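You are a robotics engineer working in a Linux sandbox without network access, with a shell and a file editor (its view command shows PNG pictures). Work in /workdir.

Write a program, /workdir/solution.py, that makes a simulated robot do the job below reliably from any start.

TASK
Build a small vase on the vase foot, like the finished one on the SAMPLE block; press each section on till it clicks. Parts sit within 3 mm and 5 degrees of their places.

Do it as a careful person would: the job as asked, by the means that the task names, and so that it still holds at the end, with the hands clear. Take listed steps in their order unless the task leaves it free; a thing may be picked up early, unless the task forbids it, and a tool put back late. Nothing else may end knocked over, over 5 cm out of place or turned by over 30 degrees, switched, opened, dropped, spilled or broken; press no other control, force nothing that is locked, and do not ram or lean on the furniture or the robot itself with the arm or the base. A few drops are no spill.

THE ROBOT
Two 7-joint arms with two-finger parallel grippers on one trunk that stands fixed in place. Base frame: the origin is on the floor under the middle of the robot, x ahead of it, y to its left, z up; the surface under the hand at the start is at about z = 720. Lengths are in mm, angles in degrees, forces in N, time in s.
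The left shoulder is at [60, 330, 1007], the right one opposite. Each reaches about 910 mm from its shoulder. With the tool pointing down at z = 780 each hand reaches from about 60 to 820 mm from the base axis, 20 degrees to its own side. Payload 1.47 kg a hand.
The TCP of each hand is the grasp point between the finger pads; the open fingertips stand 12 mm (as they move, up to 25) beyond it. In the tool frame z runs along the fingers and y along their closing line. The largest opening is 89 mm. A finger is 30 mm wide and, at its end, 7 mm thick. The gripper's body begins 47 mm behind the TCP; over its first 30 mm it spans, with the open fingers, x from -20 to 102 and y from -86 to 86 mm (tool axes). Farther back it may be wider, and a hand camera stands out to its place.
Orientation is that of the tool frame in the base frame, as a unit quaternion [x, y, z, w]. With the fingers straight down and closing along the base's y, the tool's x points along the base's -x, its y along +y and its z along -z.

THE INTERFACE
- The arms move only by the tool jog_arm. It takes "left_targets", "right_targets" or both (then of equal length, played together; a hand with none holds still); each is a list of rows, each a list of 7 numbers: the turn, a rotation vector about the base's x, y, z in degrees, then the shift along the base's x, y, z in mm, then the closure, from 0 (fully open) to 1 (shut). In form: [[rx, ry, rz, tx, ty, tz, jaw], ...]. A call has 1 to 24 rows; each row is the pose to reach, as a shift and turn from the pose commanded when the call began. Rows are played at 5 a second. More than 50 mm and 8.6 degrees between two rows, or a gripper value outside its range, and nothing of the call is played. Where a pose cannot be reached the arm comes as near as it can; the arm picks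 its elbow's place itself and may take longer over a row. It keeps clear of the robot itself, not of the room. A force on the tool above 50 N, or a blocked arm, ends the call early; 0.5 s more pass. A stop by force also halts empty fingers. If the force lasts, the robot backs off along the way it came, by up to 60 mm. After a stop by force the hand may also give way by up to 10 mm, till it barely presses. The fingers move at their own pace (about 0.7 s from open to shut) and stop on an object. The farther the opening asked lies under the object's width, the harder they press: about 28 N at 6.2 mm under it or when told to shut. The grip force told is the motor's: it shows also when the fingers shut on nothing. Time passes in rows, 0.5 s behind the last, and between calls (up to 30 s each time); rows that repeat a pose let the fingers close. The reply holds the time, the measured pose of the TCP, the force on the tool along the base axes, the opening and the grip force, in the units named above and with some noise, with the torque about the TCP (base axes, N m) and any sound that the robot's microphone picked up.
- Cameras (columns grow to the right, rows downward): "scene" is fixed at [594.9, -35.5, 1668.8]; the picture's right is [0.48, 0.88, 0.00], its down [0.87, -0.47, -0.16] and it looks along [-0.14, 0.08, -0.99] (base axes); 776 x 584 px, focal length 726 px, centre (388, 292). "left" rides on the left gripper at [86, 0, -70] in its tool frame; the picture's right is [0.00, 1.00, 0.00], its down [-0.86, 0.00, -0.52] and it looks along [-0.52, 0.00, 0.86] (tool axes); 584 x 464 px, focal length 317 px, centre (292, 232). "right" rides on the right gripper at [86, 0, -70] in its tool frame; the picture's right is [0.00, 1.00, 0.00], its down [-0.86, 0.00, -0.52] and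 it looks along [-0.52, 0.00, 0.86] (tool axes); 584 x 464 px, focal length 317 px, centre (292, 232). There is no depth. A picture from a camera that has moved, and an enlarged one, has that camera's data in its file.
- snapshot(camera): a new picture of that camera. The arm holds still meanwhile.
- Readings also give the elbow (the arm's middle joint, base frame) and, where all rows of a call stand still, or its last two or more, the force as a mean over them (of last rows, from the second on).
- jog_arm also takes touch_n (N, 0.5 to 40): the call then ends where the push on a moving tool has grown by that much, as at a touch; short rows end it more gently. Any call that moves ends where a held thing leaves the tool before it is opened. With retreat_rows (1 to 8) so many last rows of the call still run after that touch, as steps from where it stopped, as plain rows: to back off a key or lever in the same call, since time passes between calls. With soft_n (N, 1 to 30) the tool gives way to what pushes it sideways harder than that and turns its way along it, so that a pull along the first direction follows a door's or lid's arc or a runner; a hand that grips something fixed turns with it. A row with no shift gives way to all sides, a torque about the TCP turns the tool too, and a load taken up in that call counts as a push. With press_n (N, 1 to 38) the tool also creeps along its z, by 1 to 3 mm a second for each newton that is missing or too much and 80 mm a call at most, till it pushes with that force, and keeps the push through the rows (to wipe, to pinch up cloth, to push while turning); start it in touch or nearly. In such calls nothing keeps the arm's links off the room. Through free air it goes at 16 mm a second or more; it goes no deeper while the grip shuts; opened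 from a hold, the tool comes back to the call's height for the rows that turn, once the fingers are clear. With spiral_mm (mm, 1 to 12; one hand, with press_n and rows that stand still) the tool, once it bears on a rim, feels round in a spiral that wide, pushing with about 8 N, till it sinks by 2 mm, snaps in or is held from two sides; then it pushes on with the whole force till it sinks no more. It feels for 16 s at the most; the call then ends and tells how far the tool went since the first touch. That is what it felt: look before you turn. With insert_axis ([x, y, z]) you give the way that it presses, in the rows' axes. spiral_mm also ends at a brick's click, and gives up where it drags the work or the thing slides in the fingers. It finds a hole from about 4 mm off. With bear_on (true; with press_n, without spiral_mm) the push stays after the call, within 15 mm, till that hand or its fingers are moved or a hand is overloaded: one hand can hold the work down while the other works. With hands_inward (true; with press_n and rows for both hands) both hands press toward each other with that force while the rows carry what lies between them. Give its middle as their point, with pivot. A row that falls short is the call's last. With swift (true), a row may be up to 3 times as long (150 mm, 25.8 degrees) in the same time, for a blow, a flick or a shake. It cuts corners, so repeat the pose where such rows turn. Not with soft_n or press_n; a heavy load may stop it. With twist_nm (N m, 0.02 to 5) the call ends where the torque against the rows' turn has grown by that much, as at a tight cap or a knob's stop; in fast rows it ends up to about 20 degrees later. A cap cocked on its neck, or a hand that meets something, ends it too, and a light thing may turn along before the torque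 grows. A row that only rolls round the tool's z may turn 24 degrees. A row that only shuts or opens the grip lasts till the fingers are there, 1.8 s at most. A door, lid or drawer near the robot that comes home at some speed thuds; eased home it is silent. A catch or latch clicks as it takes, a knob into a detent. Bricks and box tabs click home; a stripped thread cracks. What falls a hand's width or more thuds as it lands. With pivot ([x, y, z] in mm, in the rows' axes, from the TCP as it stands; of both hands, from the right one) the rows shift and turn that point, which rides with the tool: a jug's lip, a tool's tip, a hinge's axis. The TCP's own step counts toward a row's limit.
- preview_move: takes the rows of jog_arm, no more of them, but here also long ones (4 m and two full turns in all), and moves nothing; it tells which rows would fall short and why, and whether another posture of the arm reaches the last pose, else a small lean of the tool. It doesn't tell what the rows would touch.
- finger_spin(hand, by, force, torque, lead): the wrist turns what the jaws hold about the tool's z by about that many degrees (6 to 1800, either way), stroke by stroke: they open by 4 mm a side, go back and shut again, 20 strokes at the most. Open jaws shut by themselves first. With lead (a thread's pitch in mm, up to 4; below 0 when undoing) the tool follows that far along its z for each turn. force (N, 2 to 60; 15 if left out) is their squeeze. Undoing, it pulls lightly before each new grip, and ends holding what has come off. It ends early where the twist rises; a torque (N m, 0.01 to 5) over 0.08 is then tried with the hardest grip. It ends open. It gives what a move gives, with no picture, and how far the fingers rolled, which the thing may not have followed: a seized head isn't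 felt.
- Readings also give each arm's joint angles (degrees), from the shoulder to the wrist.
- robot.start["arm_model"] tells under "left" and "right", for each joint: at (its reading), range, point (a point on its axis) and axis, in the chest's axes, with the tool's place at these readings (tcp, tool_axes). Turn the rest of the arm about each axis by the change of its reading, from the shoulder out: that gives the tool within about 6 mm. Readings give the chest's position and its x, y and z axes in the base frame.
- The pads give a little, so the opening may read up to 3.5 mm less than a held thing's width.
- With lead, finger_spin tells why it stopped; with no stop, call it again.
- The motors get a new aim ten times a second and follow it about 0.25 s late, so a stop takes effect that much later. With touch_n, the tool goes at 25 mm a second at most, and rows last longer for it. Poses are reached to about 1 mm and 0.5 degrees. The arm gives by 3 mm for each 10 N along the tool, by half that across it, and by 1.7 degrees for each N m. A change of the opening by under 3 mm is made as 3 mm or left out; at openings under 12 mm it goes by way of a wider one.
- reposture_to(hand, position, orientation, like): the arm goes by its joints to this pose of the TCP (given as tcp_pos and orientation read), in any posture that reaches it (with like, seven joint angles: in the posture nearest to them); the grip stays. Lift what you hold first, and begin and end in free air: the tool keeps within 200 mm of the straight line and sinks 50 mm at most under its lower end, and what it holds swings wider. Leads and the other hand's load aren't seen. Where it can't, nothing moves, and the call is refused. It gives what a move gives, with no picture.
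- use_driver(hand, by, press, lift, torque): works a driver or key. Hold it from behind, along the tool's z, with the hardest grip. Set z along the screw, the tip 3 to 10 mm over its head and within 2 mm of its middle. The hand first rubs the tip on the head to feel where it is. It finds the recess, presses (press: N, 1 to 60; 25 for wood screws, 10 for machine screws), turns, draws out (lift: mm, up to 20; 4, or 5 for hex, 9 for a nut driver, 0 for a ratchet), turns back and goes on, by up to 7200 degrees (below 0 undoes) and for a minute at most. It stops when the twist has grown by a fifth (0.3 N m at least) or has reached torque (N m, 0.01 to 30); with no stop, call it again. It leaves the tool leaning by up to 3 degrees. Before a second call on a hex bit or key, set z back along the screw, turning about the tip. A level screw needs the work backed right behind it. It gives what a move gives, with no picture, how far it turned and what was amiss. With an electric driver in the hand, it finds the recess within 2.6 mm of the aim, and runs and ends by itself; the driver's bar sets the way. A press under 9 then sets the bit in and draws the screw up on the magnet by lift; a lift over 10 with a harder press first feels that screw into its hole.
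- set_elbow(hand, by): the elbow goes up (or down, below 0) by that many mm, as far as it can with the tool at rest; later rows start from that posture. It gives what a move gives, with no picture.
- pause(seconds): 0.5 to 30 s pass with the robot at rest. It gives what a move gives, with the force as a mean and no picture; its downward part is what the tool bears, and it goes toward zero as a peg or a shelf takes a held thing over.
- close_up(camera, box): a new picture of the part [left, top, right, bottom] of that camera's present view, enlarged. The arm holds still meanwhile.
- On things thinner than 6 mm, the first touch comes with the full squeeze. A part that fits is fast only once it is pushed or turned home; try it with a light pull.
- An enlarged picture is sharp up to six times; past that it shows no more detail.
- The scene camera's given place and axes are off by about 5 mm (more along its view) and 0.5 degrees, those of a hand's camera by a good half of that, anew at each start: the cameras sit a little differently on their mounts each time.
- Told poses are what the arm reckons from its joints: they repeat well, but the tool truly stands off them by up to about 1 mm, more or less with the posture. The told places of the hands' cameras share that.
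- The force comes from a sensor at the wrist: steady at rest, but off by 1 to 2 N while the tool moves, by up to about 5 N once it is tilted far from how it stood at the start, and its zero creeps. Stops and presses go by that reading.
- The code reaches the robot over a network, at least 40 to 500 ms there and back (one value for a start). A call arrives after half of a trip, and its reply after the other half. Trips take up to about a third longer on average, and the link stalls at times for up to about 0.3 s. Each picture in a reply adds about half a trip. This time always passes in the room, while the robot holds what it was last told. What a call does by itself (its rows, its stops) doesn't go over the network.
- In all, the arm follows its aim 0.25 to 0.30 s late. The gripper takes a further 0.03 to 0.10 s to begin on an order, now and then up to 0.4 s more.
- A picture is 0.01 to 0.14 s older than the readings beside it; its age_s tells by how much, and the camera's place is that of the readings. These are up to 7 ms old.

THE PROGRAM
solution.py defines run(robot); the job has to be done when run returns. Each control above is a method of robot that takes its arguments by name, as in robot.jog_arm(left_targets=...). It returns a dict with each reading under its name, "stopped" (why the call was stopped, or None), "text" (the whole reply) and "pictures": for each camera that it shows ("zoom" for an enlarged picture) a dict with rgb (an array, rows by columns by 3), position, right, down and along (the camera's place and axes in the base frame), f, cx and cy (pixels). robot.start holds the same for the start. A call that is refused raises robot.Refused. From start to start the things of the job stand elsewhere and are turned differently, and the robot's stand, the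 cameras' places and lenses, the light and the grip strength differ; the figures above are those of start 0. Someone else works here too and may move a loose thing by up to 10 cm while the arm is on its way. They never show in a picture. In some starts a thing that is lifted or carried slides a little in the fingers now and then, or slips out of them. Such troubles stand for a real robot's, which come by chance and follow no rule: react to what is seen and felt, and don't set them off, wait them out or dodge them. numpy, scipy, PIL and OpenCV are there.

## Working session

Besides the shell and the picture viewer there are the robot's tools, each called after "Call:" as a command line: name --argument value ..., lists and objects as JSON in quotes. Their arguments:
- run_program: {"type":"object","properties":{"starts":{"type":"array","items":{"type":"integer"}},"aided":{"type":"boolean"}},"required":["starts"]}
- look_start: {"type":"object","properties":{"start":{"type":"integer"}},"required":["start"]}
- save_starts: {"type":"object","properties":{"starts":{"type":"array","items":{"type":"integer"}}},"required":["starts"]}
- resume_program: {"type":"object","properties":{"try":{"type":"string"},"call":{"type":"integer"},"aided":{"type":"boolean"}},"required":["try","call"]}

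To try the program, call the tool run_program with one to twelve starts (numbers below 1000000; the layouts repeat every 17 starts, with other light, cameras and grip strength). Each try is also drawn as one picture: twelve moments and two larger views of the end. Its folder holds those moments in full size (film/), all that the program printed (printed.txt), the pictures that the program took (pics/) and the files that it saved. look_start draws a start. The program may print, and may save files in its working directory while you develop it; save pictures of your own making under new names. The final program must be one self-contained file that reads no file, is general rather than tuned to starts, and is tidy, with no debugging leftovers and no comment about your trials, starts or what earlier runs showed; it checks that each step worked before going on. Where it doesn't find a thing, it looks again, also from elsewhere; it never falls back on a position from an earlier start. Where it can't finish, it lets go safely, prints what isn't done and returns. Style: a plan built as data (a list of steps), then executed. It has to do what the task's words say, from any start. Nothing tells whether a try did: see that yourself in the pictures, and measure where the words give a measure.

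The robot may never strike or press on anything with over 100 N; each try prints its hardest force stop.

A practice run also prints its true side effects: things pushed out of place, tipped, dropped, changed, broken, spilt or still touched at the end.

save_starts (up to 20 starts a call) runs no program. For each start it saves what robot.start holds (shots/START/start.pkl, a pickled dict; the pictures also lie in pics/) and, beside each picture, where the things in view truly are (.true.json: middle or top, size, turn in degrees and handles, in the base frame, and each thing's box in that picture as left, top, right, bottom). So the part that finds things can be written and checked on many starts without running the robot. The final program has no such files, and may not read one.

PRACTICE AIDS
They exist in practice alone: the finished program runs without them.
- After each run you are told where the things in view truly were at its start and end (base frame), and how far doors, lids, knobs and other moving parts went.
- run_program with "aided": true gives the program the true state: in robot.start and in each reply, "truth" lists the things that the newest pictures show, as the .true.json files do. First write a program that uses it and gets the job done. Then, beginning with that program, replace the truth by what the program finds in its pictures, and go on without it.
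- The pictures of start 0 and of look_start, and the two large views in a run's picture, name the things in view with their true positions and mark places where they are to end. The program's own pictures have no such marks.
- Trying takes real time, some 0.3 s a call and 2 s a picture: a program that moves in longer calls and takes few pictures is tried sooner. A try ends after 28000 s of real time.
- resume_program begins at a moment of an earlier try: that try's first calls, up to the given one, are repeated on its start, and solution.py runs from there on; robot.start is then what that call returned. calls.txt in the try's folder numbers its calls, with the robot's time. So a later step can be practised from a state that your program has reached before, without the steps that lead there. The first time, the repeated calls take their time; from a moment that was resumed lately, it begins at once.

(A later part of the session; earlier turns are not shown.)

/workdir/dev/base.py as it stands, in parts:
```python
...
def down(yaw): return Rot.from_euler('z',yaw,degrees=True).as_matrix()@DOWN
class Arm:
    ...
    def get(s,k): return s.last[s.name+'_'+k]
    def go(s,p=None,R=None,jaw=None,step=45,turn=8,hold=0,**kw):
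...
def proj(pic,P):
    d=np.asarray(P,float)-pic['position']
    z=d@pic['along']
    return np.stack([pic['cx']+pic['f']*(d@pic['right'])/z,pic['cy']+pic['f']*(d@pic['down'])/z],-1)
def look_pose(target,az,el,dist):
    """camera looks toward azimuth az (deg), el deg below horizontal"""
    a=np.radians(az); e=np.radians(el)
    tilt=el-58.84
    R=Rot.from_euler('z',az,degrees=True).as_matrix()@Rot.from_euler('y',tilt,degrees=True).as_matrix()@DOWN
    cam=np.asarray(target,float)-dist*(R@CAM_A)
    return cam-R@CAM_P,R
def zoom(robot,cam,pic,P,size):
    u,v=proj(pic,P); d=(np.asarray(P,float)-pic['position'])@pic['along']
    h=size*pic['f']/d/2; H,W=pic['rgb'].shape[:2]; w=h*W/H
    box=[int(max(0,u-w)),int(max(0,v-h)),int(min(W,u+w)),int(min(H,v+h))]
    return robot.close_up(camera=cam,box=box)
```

View /workdir/v/a.png

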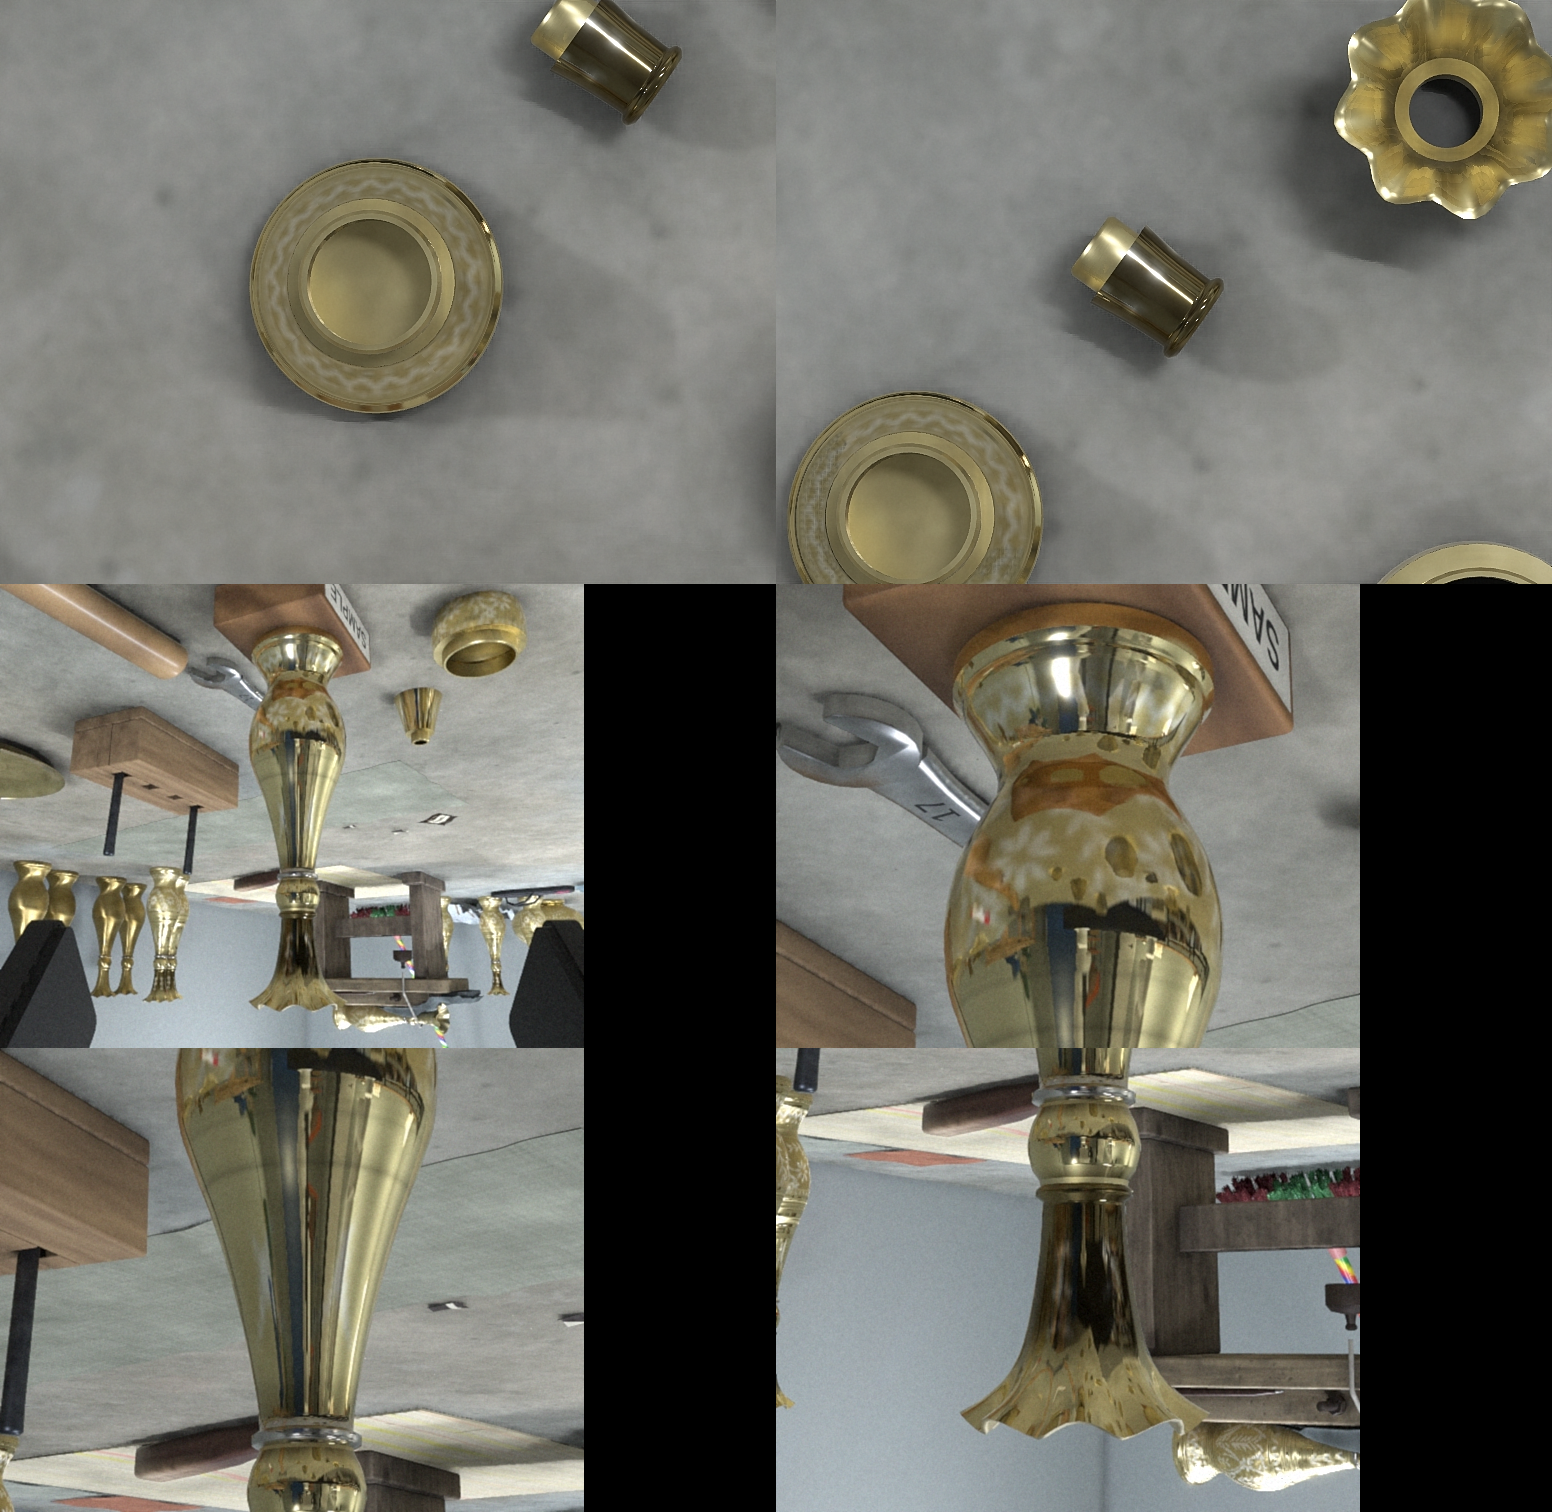

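View /workdir/runs/002_start0/film.png

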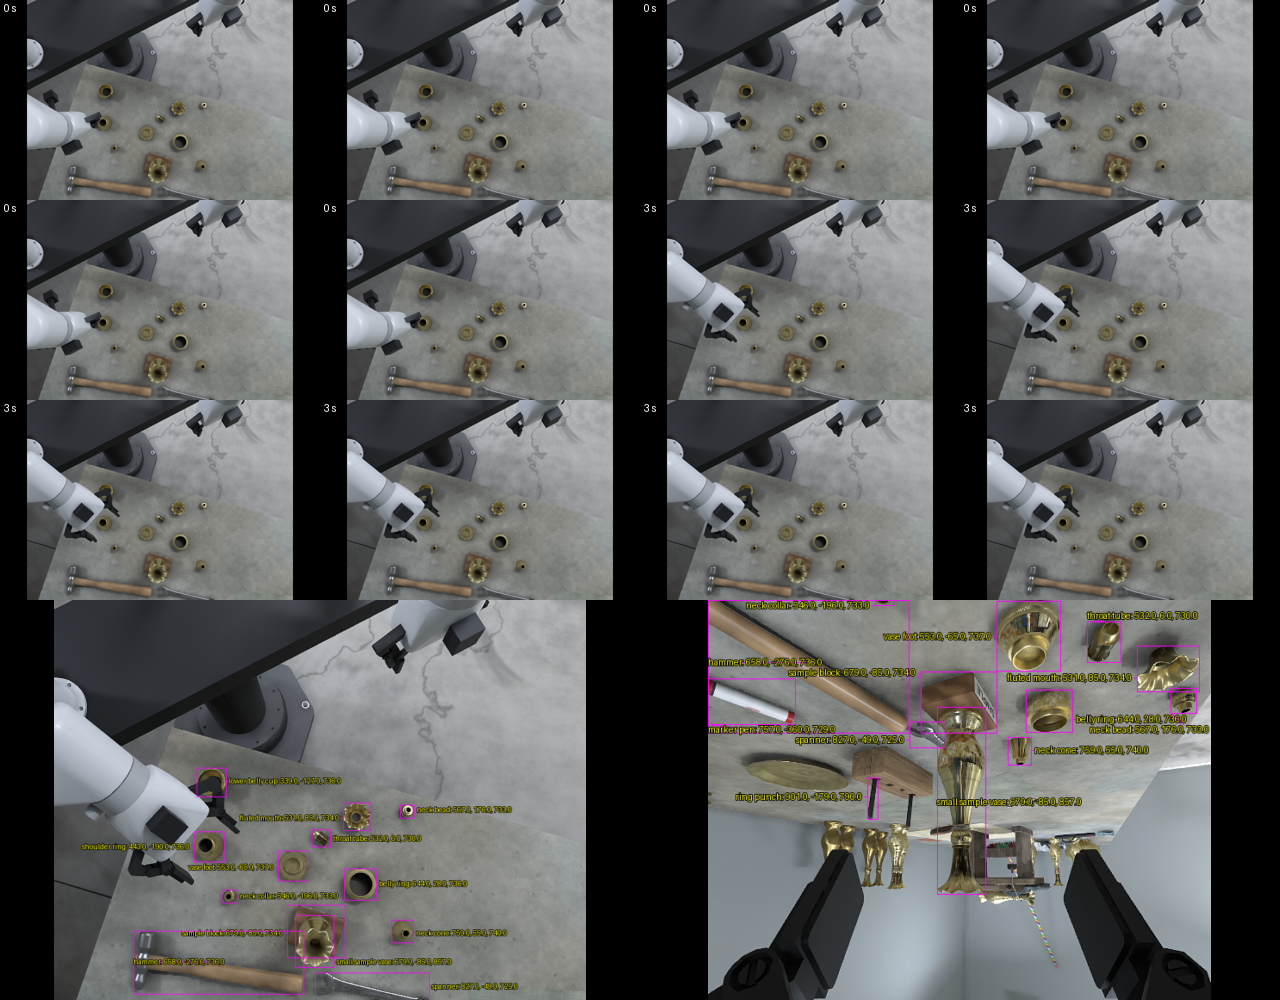

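```bash
cd /workdir; cat > dev/e2.py <<'EOF'
def run(robot):
    T={t['name']:np.array(t['centre']) for t in robot.start['truth']}
    out={}
    L=Arm(robot,'left'); A=Arm(robot,'right')
    A.go([350,-400,1050])
    for n,az,el in [('neck bead',-30,10),('fluted mouth',-30,10),('throat tube',-77,10),('vase foot',-60,12),('lower belly cup',-70,10),('belly ring',-20,18),('neck cone',-30,16),('shoulder ring',-60,16),('neck collar',-70,18)]:
        p,R=look_pose(T[n],az,el,280)
        L.go([L.p[0],L.p[1],max(L.p[2],900)])
        L.go([p[0],p[1],900],R); r=L.go(p,R,hold=2)
        print(n,p,L.get('tcp_pos'),L.get('joint angles'))
        pic=robot.snapshot(camera='left')['pictures']['left']
        out[n]=zoom(robot,'left',pic,T[n],70)['pictures']['zoom']
    pickle.dump(out,open('e2.pkl','wb'))
EOF
cat dev/base.py dev/e2.py > solution.py
```

```text
(no output)
```

Call:
run_program --starts '[0]' --aided true

```text
start 0: the program ran to its end; ended at 44 s after 46 calls; force stops 0; side effects: none; picture: runs/003_start0/film.png
truly, at the start (base frame, mm): vase foot middle [553.0, -65.0, 737.0], turned -129.0 degrees; lower belly cup middle [339.0, -127.0, 736.0], turned 4.0 degrees; belly ring middle [644.0, 28.0, 736.0], turned -171.0 degrees; shoulder ring middle [443.0, -190.0, 736.0], turned -16.0 degrees; neck cone middle [759.0, 55.0, 740.0], turned 25.0 degrees; neck collar middle [546.0, -196.0, 733.0], turned -120.0 degrees; neck bead middle [567.0, 176.0, 733.0], turned -70.0 degrees; throat tube middle [532.0, 6.0, 730.0], turned 103.0 degrees; fluted mouth middle [531.0, 85.0, 734.0], turned 49.0 degrees; small sample vase middle [679.0, -85.0, 857.0], turned -135.0 degrees; hammer middle [658.0, -276.0, 736.0], turned -127.0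 degrees; sample block middle [679.0, -85.0, 734.0], turned -135.0 degrees; marker pen middle [757.0, -360.0, 729.0], turned -120.0 degrees
truly, at the end (base frame, mm): vase foot middle [553.0, -65.0, 737.0], turned -129.0 degrees; lower belly cup middle [339.0, -127.0, 736.0], turned 4.0 degrees; belly ring middle [644.0, 28.0, 736.0], turned -171.0 degrees; shoulder ring middle [443.0, -190.0, 736.0], turned -16.0 degrees; neck cone middle [759.0, 55.0, 740.0], turned 25.0 degrees; neck collar middle [546.0, -196.0, 733.0], turned -120.0 degrees; neck bead middle [567.0, 176.0, 733.0], turned -70.0 degrees; throat tube middle [532.0, 6.0, 730.0], turned 103.0 degrees; fluted mouth middle [531.0, 85.0, 734.0], turned 49.0 degrees; small sample vase middle [679.0, -85.0, 857.0], turned -135.0 degrees; sample block middle [679.0, -85.0, 734.0], turned -135.0 degrees; hammer middle [658.0, -276.0, 736.0], turned -127.0 degrees; spanner middle [827.0, -49.0, 725.0], turned -130.0 degrees; marker pen middle [757.0, -360.0, 729.0], turned -120.0 degrees; ring punch middle [901.0, -179.0, 790.0], turned -135.0 degrees
neck bead [422.85317639 259.22320741 800.27697327] [423.0, 259.1, 800.2] [73.1, -68.9, -109.2, 160.1, -146.0, 23.5, -122.0]
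fluted mouth [386.85317639 168.22320741 801.27697327] [386.9, 168.0, 800.9] [90.2, -61.8, -101.2, 166.8, -154.2, 37.9, -92.2]
throat tube [494.55770349 168.180404   797.27697327] [494.8, 168.2, 797.1] [137.3, -49.3, -139.6, 113.5, -140.7, -31.7, -125.4]
vase foot [471.00145617  77.02564406 810.04488606] [470.7, 76.4, 810.4] [124.2, -56.5, -113.9, 134.5, -129.4, 7.0, -124.1]
lower belly cup [282.07197334  29.40846777 803.27697327] [282.4, 29.4, 803.1] [118.1, -63.9, -106.1, 159.7, -149.9, 23.3, -110.4]
belly ring [497.91216694  81.17162282 825.78710209] [498.1, 80.8, 825.7] [129.8, -43.1, -102.2, 139.6, -119.8, 38.0, -82.4]
neck cone [621.73302899 134.25112266 824.30681093] [621.7, 134.1, 824.5] [129.6, -57.0, -113.3, 119.7, -115.9, 23.0, -115.4]
shoulder ring [363.74887734 -52.73302899 820.30681093] [363.3, -52.8, 819.8] [142.9, -53.4, -103.6, 141.0, -128.8, 27.9, -101.9]
neck collar [492.82837718 -49.91216694 822.78710209] [493.2, -50.1, 822.5] [147.4, -58.9, -114.5, 121.9, -89.3, 14.8, -158.3]
```

```bash
cd /workdir; python3 -c "
from PIL import Image
import pickle
d=pickle.load(open('runs/003_start0/e2.pkl','rb'))
W=Image.new('RGB',(584*3,464*3))
for i,(n,p) in enumerate(d.items()):
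    W.paste(Image.fromarray(p['rgb'][::-1,::-1]),(584*(i%3),464*(i//3))); print(n,p['rgb'].shape,p['f'])
W.save('v/a.png')
"
```

```text
neck bead (464, 584, 3) 1861.4
fluted mouth (464, 584, 3) 1850.8
throat tube (464, 584, 3) 1850.8
vase foot (464, 584, 3) 1861.4
lower belly cup (464, 584, 3) 1850.8
belly ring (464, 584, 3) 1861.4
neck cone (464, 584, 3) 1850.8
shoulder ring (464, 584, 3) 1861.4
neck collar (464, 584, 3) 1850.8
```

View /workdir/v/a.png

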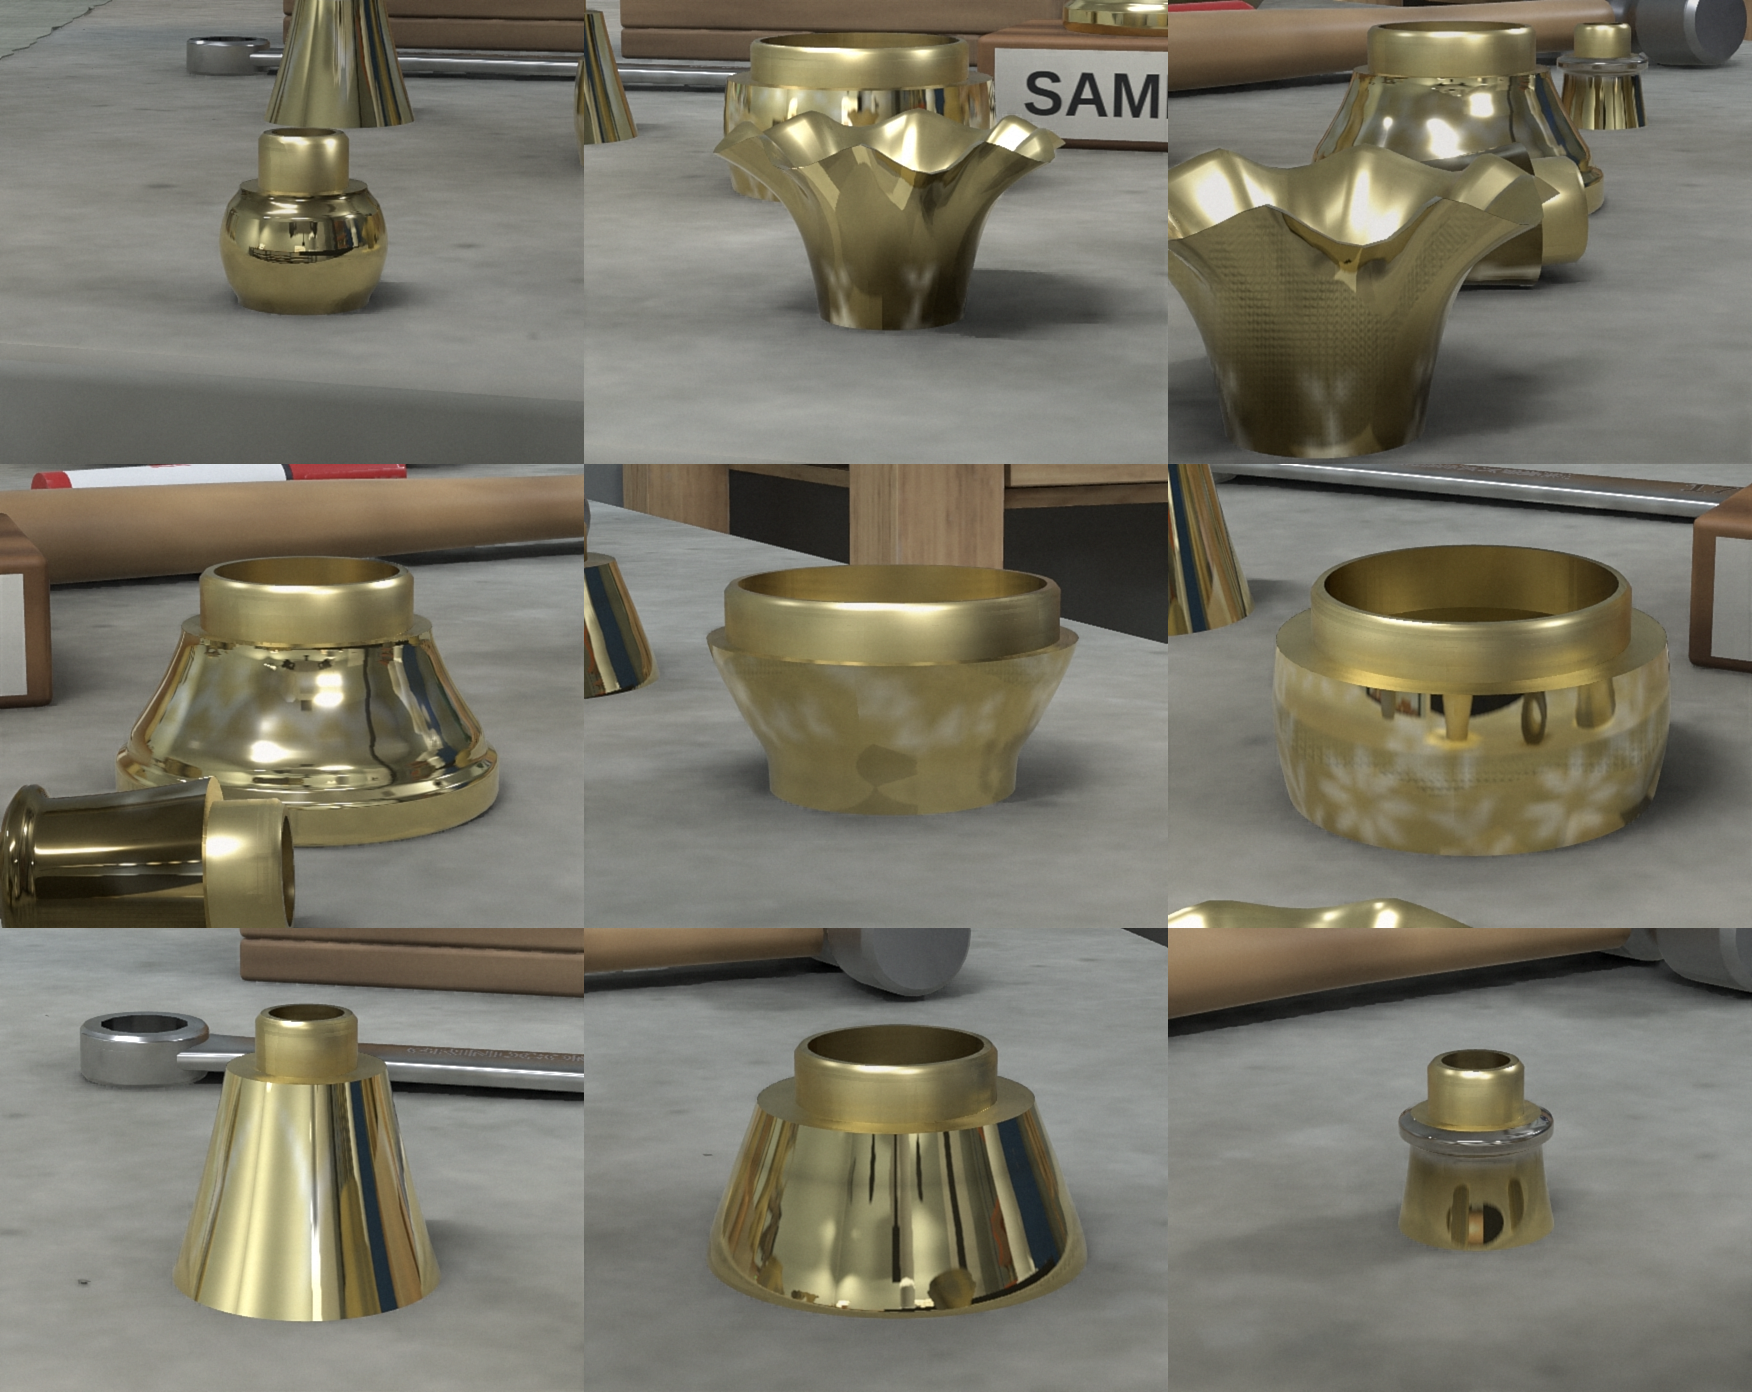

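```bash
cd /workdir; cat > dev/e3.py <<'EOF'
def run(robot):
    out={}
    L=Arm(robot,'left'); A=Arm(robot,'right')
    P=np.array([420,200,1100.])
    p,R=look_pose(P+[0,0,70],90,0,480)
    print(p)
    A.go(p,R,hold=2); print(A.last['text'])
    for yaw in (0,90):
        L.go(P,down(yaw if yaw==0 else -90),jaw=0,hold=2)
        print(L.get('joint angles'),L.get('orientation'))
        pic=robot.snapshot(camera='right')['pictures']['right']
        out[yaw,'all']=(zoom(robot,'right',pic,P+[0,0,130],400)['pictures']['zoom'],L.get('tcp_pos'),L.get('orientation'),L.get('gripper_width'))
        for jaw in (0,0.35,0.7,1.0):
            L.go(jaw=jaw,hold=4)
            print(jaw,L.get('gripper_width'))
            out[yaw,jaw]=(zoom(robot,'right',pic,P+[0,0,30],170)['pictures']['zoom'],L.get('tcp_pos'),L.get('orientation'),L.get('gripper_width'))
            if yaw==0: out['own',jaw]=(robot.snapshot(camera='left')['pictures']['left'],L.get('tcp_pos'),L.get('orientation'),L.get('gripper_width'))
    pickle.dump(out,open('e3.pkl','wb'))
EOF
cat dev/base.py dev/e3.py > solution.py
```

```text
(no output)
```

Call:
run_program --starts '[0]' --aided true

```text
start 0: the program ran to its end; ended at 28 s after 27 calls; force stops 0; side effects: none; picture: runs/004_start0/film.png
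truly, at the start (base frame, mm): vase foot middle [553.0, -65.0, 737.0], turned -129.0 degrees; lower belly cup middle [339.0, -127.0, 736.0], turned 4.0 degrees; belly ring middle [644.0, 28.0, 736.0], turned -171.0 degrees; shoulder ring middle [443.0, -190.0, 736.0], turned -16.0 degrees; neck cone middle [759.0, 55.0, 740.0], turned 25.0 degrees; neck collar middle [546.0, -196.0, 733.0], turned -120.0 degrees; neck bead middle [567.0, 176.0, 733.0], turned -70.0 degrees; throat tube middle [532.0, 6.0, 730.0], turned 103.0 degrees; fluted mouth middle [531.0, 85.0, 734.0], turned 49.0 degrees; small sample vase middle [679.0, -85.0, 857.0], turned -135.0 degrees; hammer middle [658.0, -276.0, 736.0], turned -127.0 degrees; sample block middle [679.0, -85.0, 734.0], turned -135.0 degrees; marker pen middle [757.0, -360.0, 729.0], turned -120.0 degrees
truly, at the end (base frame, mm): vase foot middle [553.0, -65.0, 737.0], turned -129.0 degrees; lower belly cup middle [339.0, -127.0, 736.0], turned 4.0 degrees; belly ring middle [644.0, 28.0, 736.0], turned -171.0 degrees; shoulder ring middle [443.0, -190.0, 736.0], turned -16.0 degrees; neck cone middle [759.0, 55.0, 740.0], turned 25.0 degrees; neck collar middle [546.0, -196.0, 733.0], turned -120.0 degrees; neck bead middle [567.0, 176.0, 733.0], turned -70.0 degrees; throat tube middle [532.0, 6.0, 730.0], turned 103.0 degrees; fluted mouth middle [531.0, 85.0, 734.0], turned 49.0 degrees
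[ 420.         -175.60024305 1207.33708159]
time_s: 4.1
left_tcp_pos: [395.4, 239.9, 1053.7]
left_orientation: [0.001, 1.0, 0.001, 0.0]
left_wrist_force: [0.0, -0.4, 0.4]
left_torque: [0.06, 0.01, 0.0]
left_gripper_width: 88.8
left_finger_force: 0.0
left_joint angles: [68.9, -36.3, -40.0, 126.2, -22.6, 83.8, -142.6]
left_elbow: [40.1, 474.0, 1267.2]
right_tcp_pos: [420.3, -177.9, 1198.2]
right_orientation: [-0.593, 0.651, 0.336, 0.335]
right_wrist_force: [-0.7, 0.7, 0.8]
right_torque: [-0.15, -0.05, -0.1]
right_gripper_width: 88.8
right_finger_force: 0.0
right_joint angles: [175.2, -114.7, 9.6, 115.5, -82.5, 132.1, -175.3]
right_elbow: [346.0, -363.0, 932.1]
right hand out of reach, approached as far as the arm can: row 13 (row 13: joint 1, 2, 7 at its end (1 is at the shoulder); short by 10.0 mm and 5.0 degrees)
right joints allow a turn about the tool's z of: [360.0, 0.0]
chest position: [0.1, -0.0, 1006.9]
chest axes: [[1.0, 0.0, 0.0], [0.0, 1.0, 0.0], [0.0, 0.0, 1.0]]
[73.7, -26.2, -41.2, 112.9, -17.0, 87.6, -143.8] [0.001, 1.0, 0.001, 0.0]
0 88.8
0.35 58.0
0.7 26.8
1.0 0.0
[162.1, -95.5, -23.5, 102.6, -74.8, 155.6, -175.1] [0.683, 0.73, -0.001, 0.0]
0 88.8
0.35 57.6
0.7 26.8
1.0 0.0
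```

```bash
cd /workdir; cat > dev/show3.py <<'EOF'
import pickle,cv2,numpy as np,sys
sys.path.insert(0,'dev')
from base import *
d=pickle.load(open('runs/004_start0/e3.pkl','rb'))
def rect(key,ax,rng,zr,s):
    pic,p,q,w=d[key]; R=Rot.from_quat(q).as_matrix()
    a=np.arange(rng[0],rng[1],1/s); z=np.arange(zr[0],zr[1],1/s)
    A,Z=np.meshgrid(a,z); P=np.zeros(A.shape+(3,)); P[...,ax]=A; P[...,2]=Z
    uv=proj(pic,P@R.T+p).astype(np.float32)
    im=cv2.remap(pic['rgb'],uv[...,0]-.5,uv[...,1]-.5,cv2.INTER_LINEAR)
    im=(255*(im/255.)**0.6).astype(np.uint8)
    st=10 if s>2.5 else 50
    for t in range(-400,400,st):
        c=(255,0,0) if t==0 else (0,160,0)
        x=int((t-rng[0])*s); y=int((t-zr[0])*s)
        o=im.copy(); cv2.line(o,(x,0),(x,2000),c,1); cv2.line(o,(0,y),(2000,y),c,1); im=cv2.addWeighted(im,.6,o,.4,0)
    return im
r1=np.hstack([rect((0,'all'),0,(-200,200),(-320,50),2),rect((90,'all'),1,(-200,200),(-320,50),2)])
r2=np.hstack([rect((0,j),0,(-50,50),(-70,30),4) for j in (0,.35,.7,1.)])
r3=np.hstack([rect((90,j),1,(-100,0),(-70,30),4) for j in (0,.35,.7,1.)])
Image.fromarray(np.vstack([r1,r2,r3])).save('v/a.png')
Image.fromarray(np.hstack([d['own',j][0]['rgb'] for j in (0,.35,.7)])).save('v/b.png')
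EOF
python3 dev/show3.py
```

```text
(no output)
```

View /workdir/v/a.png

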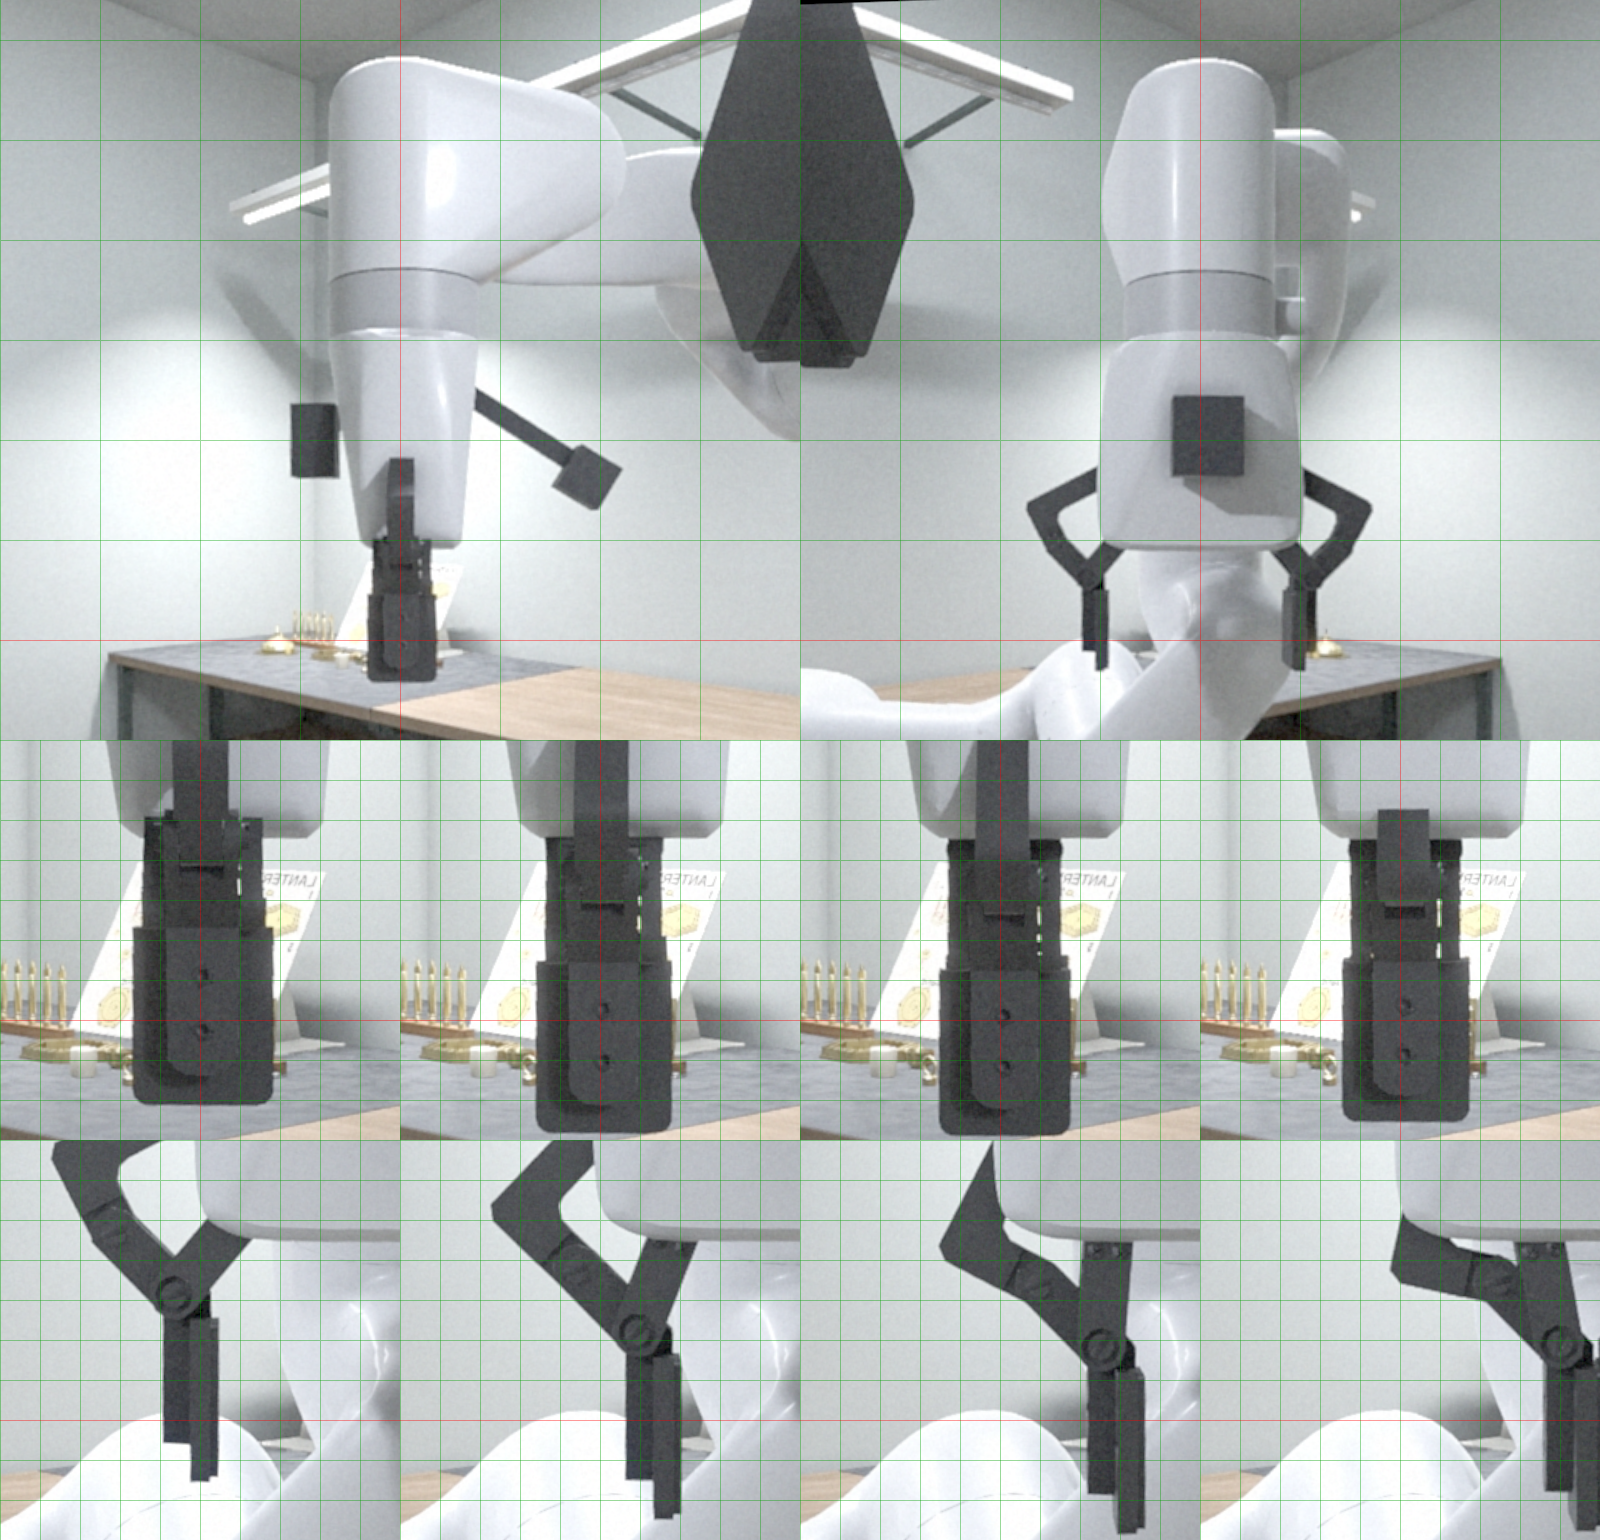

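View /workdir/v/b.png

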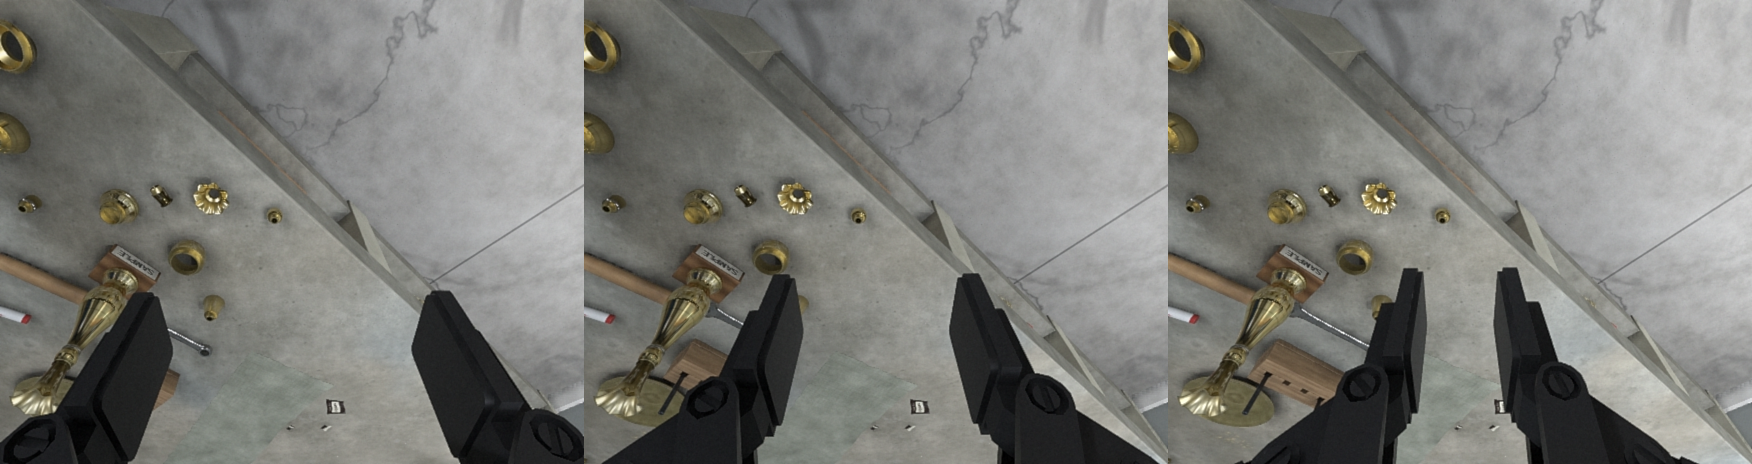

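```bash
cd /workdir; cat >> dev/base.py <<'EOF'
def tip(w): return 12.3+np.sqrt(55**2-(w/2-9)**2)-42.04
def jaw_for(w): return float(np.clip(1-w/88.9,0,1))
def tool(yaw,tilt=0):
    """camera side (tool x) toward azimuth yaw; fingers lean that way by tilt"""
    return Rot.from_euler('z',yaw,degrees=True).as_matrix()@Rot.from_euler('y',-tilt,degrees=True).as_matrix()@np.diag([1.,-1,-1])
def brief(a,tag=''):
    r=a.last
    extra=[l for l in r['text'].split('\n') if not l.startswith(('left_','right_','chest','time_s'))and 'allow a turn' not in l]
    print(tag,'t',r['time_s'],'p',a.get('tcp_pos'),'F',a.get('wrist_force'),'T',a.get('torque'),'w',a.get('gripper_width'),a.get('finger_force'),r['stopped'],extra,[k for k in r if not k.startswith(('left_','right_','chest','time_s')) and k not in('stopped','text','pictures','truth')])
def truth(robot,names):
    for t in robot.snapshot(camera='scene')['truth']:
        if t['name'] in names: print('   TRUTH',t)
EOF
cat > dev/e4.py <<'EOF'
def run(robot):
    T={t['name']:np.array(t['centre']) for t in robot.start['truth']}
    A=Arm(robot,'right')
    A.go([400,-200,1000],tool(100)); print(A.get('joint angles'))
    A.go([400,-200,900],tool(30)); print(A.get('joint angles'))
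    A.last=robot.reposture_to(hand='right',position=[400,-200,900],orientation=list(Rot.from_matrix(tool(30)).as_quat()),like=[20,0,0,60,0,60,0]); brief(A,'repost'); print(A.get('joint angles'))
    # touch the table to find the finger length
    for w in (88.9,50,15):
        A.go([420,-80,720+tip(w)+6],jaw=jaw_for(w),hold=3); brief(A,'above')
        A.go(A.p+[0,0,-10],step=0.5,touch_n=3); brief(A,'touch %g tip %g'%(w,tip(w)))
        A.go(A.p+[0,0,20])
    print(A.get('joint angles'))
    c=T['lower belly cup']; f=T['vase foot']
    A.go([420,-80,820],jaw=jaw_for(70))
    A.go([c[0],c[1],820])
    robot.snapshot(camera='right')
    for z in (728,736,744):
        A.go([c[0],c[1],z+tip(52)],jaw=jaw_for(70),hold=1)
        A.go(jaw=1,hold=3); brief(A,'grip at %g'%z)
        if z<744: A.go(jaw=jaw_for(70),hold=2)
    robot.snapshot(camera='right')
    A.go(A.p+[0,0,60],hold=3); brief(A,'lifted'); print(A.get('joint angles'))
    z0=744+tip(52)+34
    A.go([f[0],f[1],A.p[2]],hold=2); print(A.get('joint angles'))
    A.go([f[0],f[1],z0+2],hold=3); brief(A,'z0=%g'%z0)
    robot.snapshot(camera='right')
    for k in range(22):
        A.go(A.p+[0,0,-1],hold=2); brief(A,'cmd %.1f'%(A.p[2]-z0))
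        if A.get('wrist_force')[2]>32 or A.last['stopped']: break
    robot.snapshot(camera='right')
    A.go(A.p+[0,0,5],hold=2); brief(A)
    A.go(jaw=jaw_for(70),hold=2)
    A.go(A.p+[0,0,50]); robot.snapshot(camera='right')
    A.go([400,-300,1000])
    truth(robot,['vase foot','lower belly cup'])
EOF
cat dev/base.py dev/e4.py > solution.py
```

```text
(no output)
```

Call:
run_program --starts '[0]' --aided true

```text
start 0: the program ran to its end; ended at 81 s after 57 calls; force stops 0; side effects: none; picture: runs/005_start0/film.png
truly, at the start (base frame, mm): vase foot middle [553.0, -65.0, 737.0], turned -129.0 degrees; lower belly cup middle [339.0, -127.0, 736.0], turned 4.0 degrees; belly ring middle [644.0, 28.0, 736.0], turned -171.0 degrees; shoulder ring middle [443.0, -190.0, 736.0], turned -16.0 degrees; neck cone middle [759.0, 55.0, 740.0], turned 25.0 degrees; neck collar middle [546.0, -196.0, 733.0], turned -120.0 degrees; neck bead middle [567.0, 176.0, 733.0], turned -70.0 degrees; throat tube middle [532.0, 6.0, 730.0], turned 103.0 degrees; fluted mouth middle [531.0, 85.0, 734.0], turned 49.0 degrees; small sample vase middle [679.0, -85.0, 857.0], turned -135.0 degrees; hammer middle [658.0, -276.0, 736.0], turned -127.0 degrees; sample block middle [679.0, -85.0, 734.0], turned -135.0 degrees; marker pen middle [757.0, -360.0, 729.0], turned -120.0 degrees
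truly, at the end (base frame, mm): vase foot middle [554.0, -65.0, 737.0], turned -128.0 degrees; lower belly cup middle [554.0, -65.0, 762.0], turned 4.0 degrees; belly ring middle [644.0, 28.0, 736.0], turned -171.0 degrees; shoulder ring middle [443.0, -190.0, 736.0], turned -16.0 degrees; neck cone middle [759.0, 55.0, 740.0], turned 25.0 degrees; neck collar middle [546.0, -196.0, 733.0], turned -120.0 degrees; neck bead middle [567.0, 176.0, 733.0], turned -70.0 degrees; throat tube middle [532.0, 6.0, 730.0], turned 103.0 degrees; fluted mouth middle [531.0, 85.0, 734.0], turned 49.0 degrees; hammer middle [658.0, -276.0, 736.0], turned -127.0 degrees; small sample vase middle [679.0, -85.0, 857.0], turned -135.0 degrees; sample block middle [679.0, -85.0, 734.0], turned -135.0 degrees
turn about the tool's z of"]
cmd -8.0 t 58.3 p [553.3, -65.2, 793.7] F [-0.1, -0.1, 2.4] T [0.01, 0.02, 0.0] w 49.6 27.3 None [] ["right joints allow a turn about the tool's z of"]
cmd -9.0 t 59.5 p [553.5, -65.2, 793.7] F [-0.9, -0.3, 4.4] T [0.02, 0.02, 0.0] w 49.6 28.2 None [] ["right joints allow a turn about the tool's z of"]
cmd -10.0 t 60.8 p [553.6, -65.1, 793.6] F [-1.8, -0.2, 6.4] T [-0.01, 0.05, 0.01] w 49.6 27.3 None [] ["right joints allow a turn about the tool's z of"]
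cmd -11.0 t 62.0 p [553.8, -65.0, 793.6] F [-2.7, -0.5, 8.3] T [0.02, 0.09, 0.01] w 49.6 27.8 None [] ["right joints allow a turn about the tool's z of"]
cmd -12.0 t 63.2 p [553.8, -64.9, 793.6] F [-2.2, -1.0, 9.5] T [-0.01, 0.06, 0.01] w 49.6 28.5 None [] ["right joints allow a turn about the tool's z of"]
cmd -13.0 t 64.5 p [553.8, -64.6, 793.6] F [-4.5, -1.0, 11.7] T [0.03, 0.11, 0.02] w 49.6 27.7 None [] ["right joints allow a turn about the tool's z of"]
cmd -14.0 t 65.7 p [553.7, -64.6, 793.6] F [-3.1, -0.6, 12.6] T [0.03, 0.06, 0.01] w 49.6 27.6 None [] ["right joints allow a turn about the tool's z of"]
cmd -15.0 t 67.0 p [553.8, -64.6, 793.6] F [-3.4, -0.6, 14.3] T [0.02, 0.1, 0.0] w 49.6 28.0 None [] ["right joints allow a turn about the tool's z of"]
cmd -16.0 t 68.2 p [554.1, -64.4, 793.3] F [-3.7, -0.4, 15.5] T [-0.01, 0.1, -0.01] w 49.6 27.5 None [] ["right joints allow a turn about the tool's z of"]
cmd -17.0 t 69.4 p [554.3, -64.3, 793.2] F [-4.1, -0.6, 15.7] T [0.0, 0.1, 0.0] w 49.6 27.1 None [] ["right joints allow a turn about the tool's z of"]
cmd -18.0 t 70.7 p [554.1, -64.7, 792.3] F [-6.3, -1.5, 17.2] T [0.02, 0.15, -0.01] w 49.6 28.3 None ['heard: snap'] ["right joints allow a turn about the tool's z of", 'heard']
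cmd -19.0 t 71.9 p [554.2, -64.6, 792.2] F [-5.8, -1.3, 18.0] T [0.04, 0.12, -0.01] w 49.6 28.1 None [] ["right joints allow a turn about the tool's z of"]
cmd -20.0 t 73.1 p [554.4, -64.6, 792.2] F [-6.5, -1.5, 19.6] T [0.02, 0.14, 0.0] w 49.6 27.9 None [] ["right joints allow a turn about the tool's z of"]
 t 74.5 p [554.4, -64.6, 792.2] F [-3.0, -0.3, 12.3] T [0.01, 0.07, 0.0] w 49.6 27.7 None [] ["right joints allow a turn about the tool's z of"]
   TRUTH {'name': 'vase foot', 'centre': [554.0, -65.0, 737.0], 'size': [55.0, 55.0, 34.0], 'yaw': -128.0, 'tilt': 0, 'foot_top_z': [720.0, 754.0]}
   TRUTH {'name': 'lower belly cup', 'centre': [554.0, -65.0, 762.0], 'size': [55.0, 55.0, 31.0], 'yaw': 4.0, 'tilt': 0, 'foot_top_z': [746.0, 777.0]}
```

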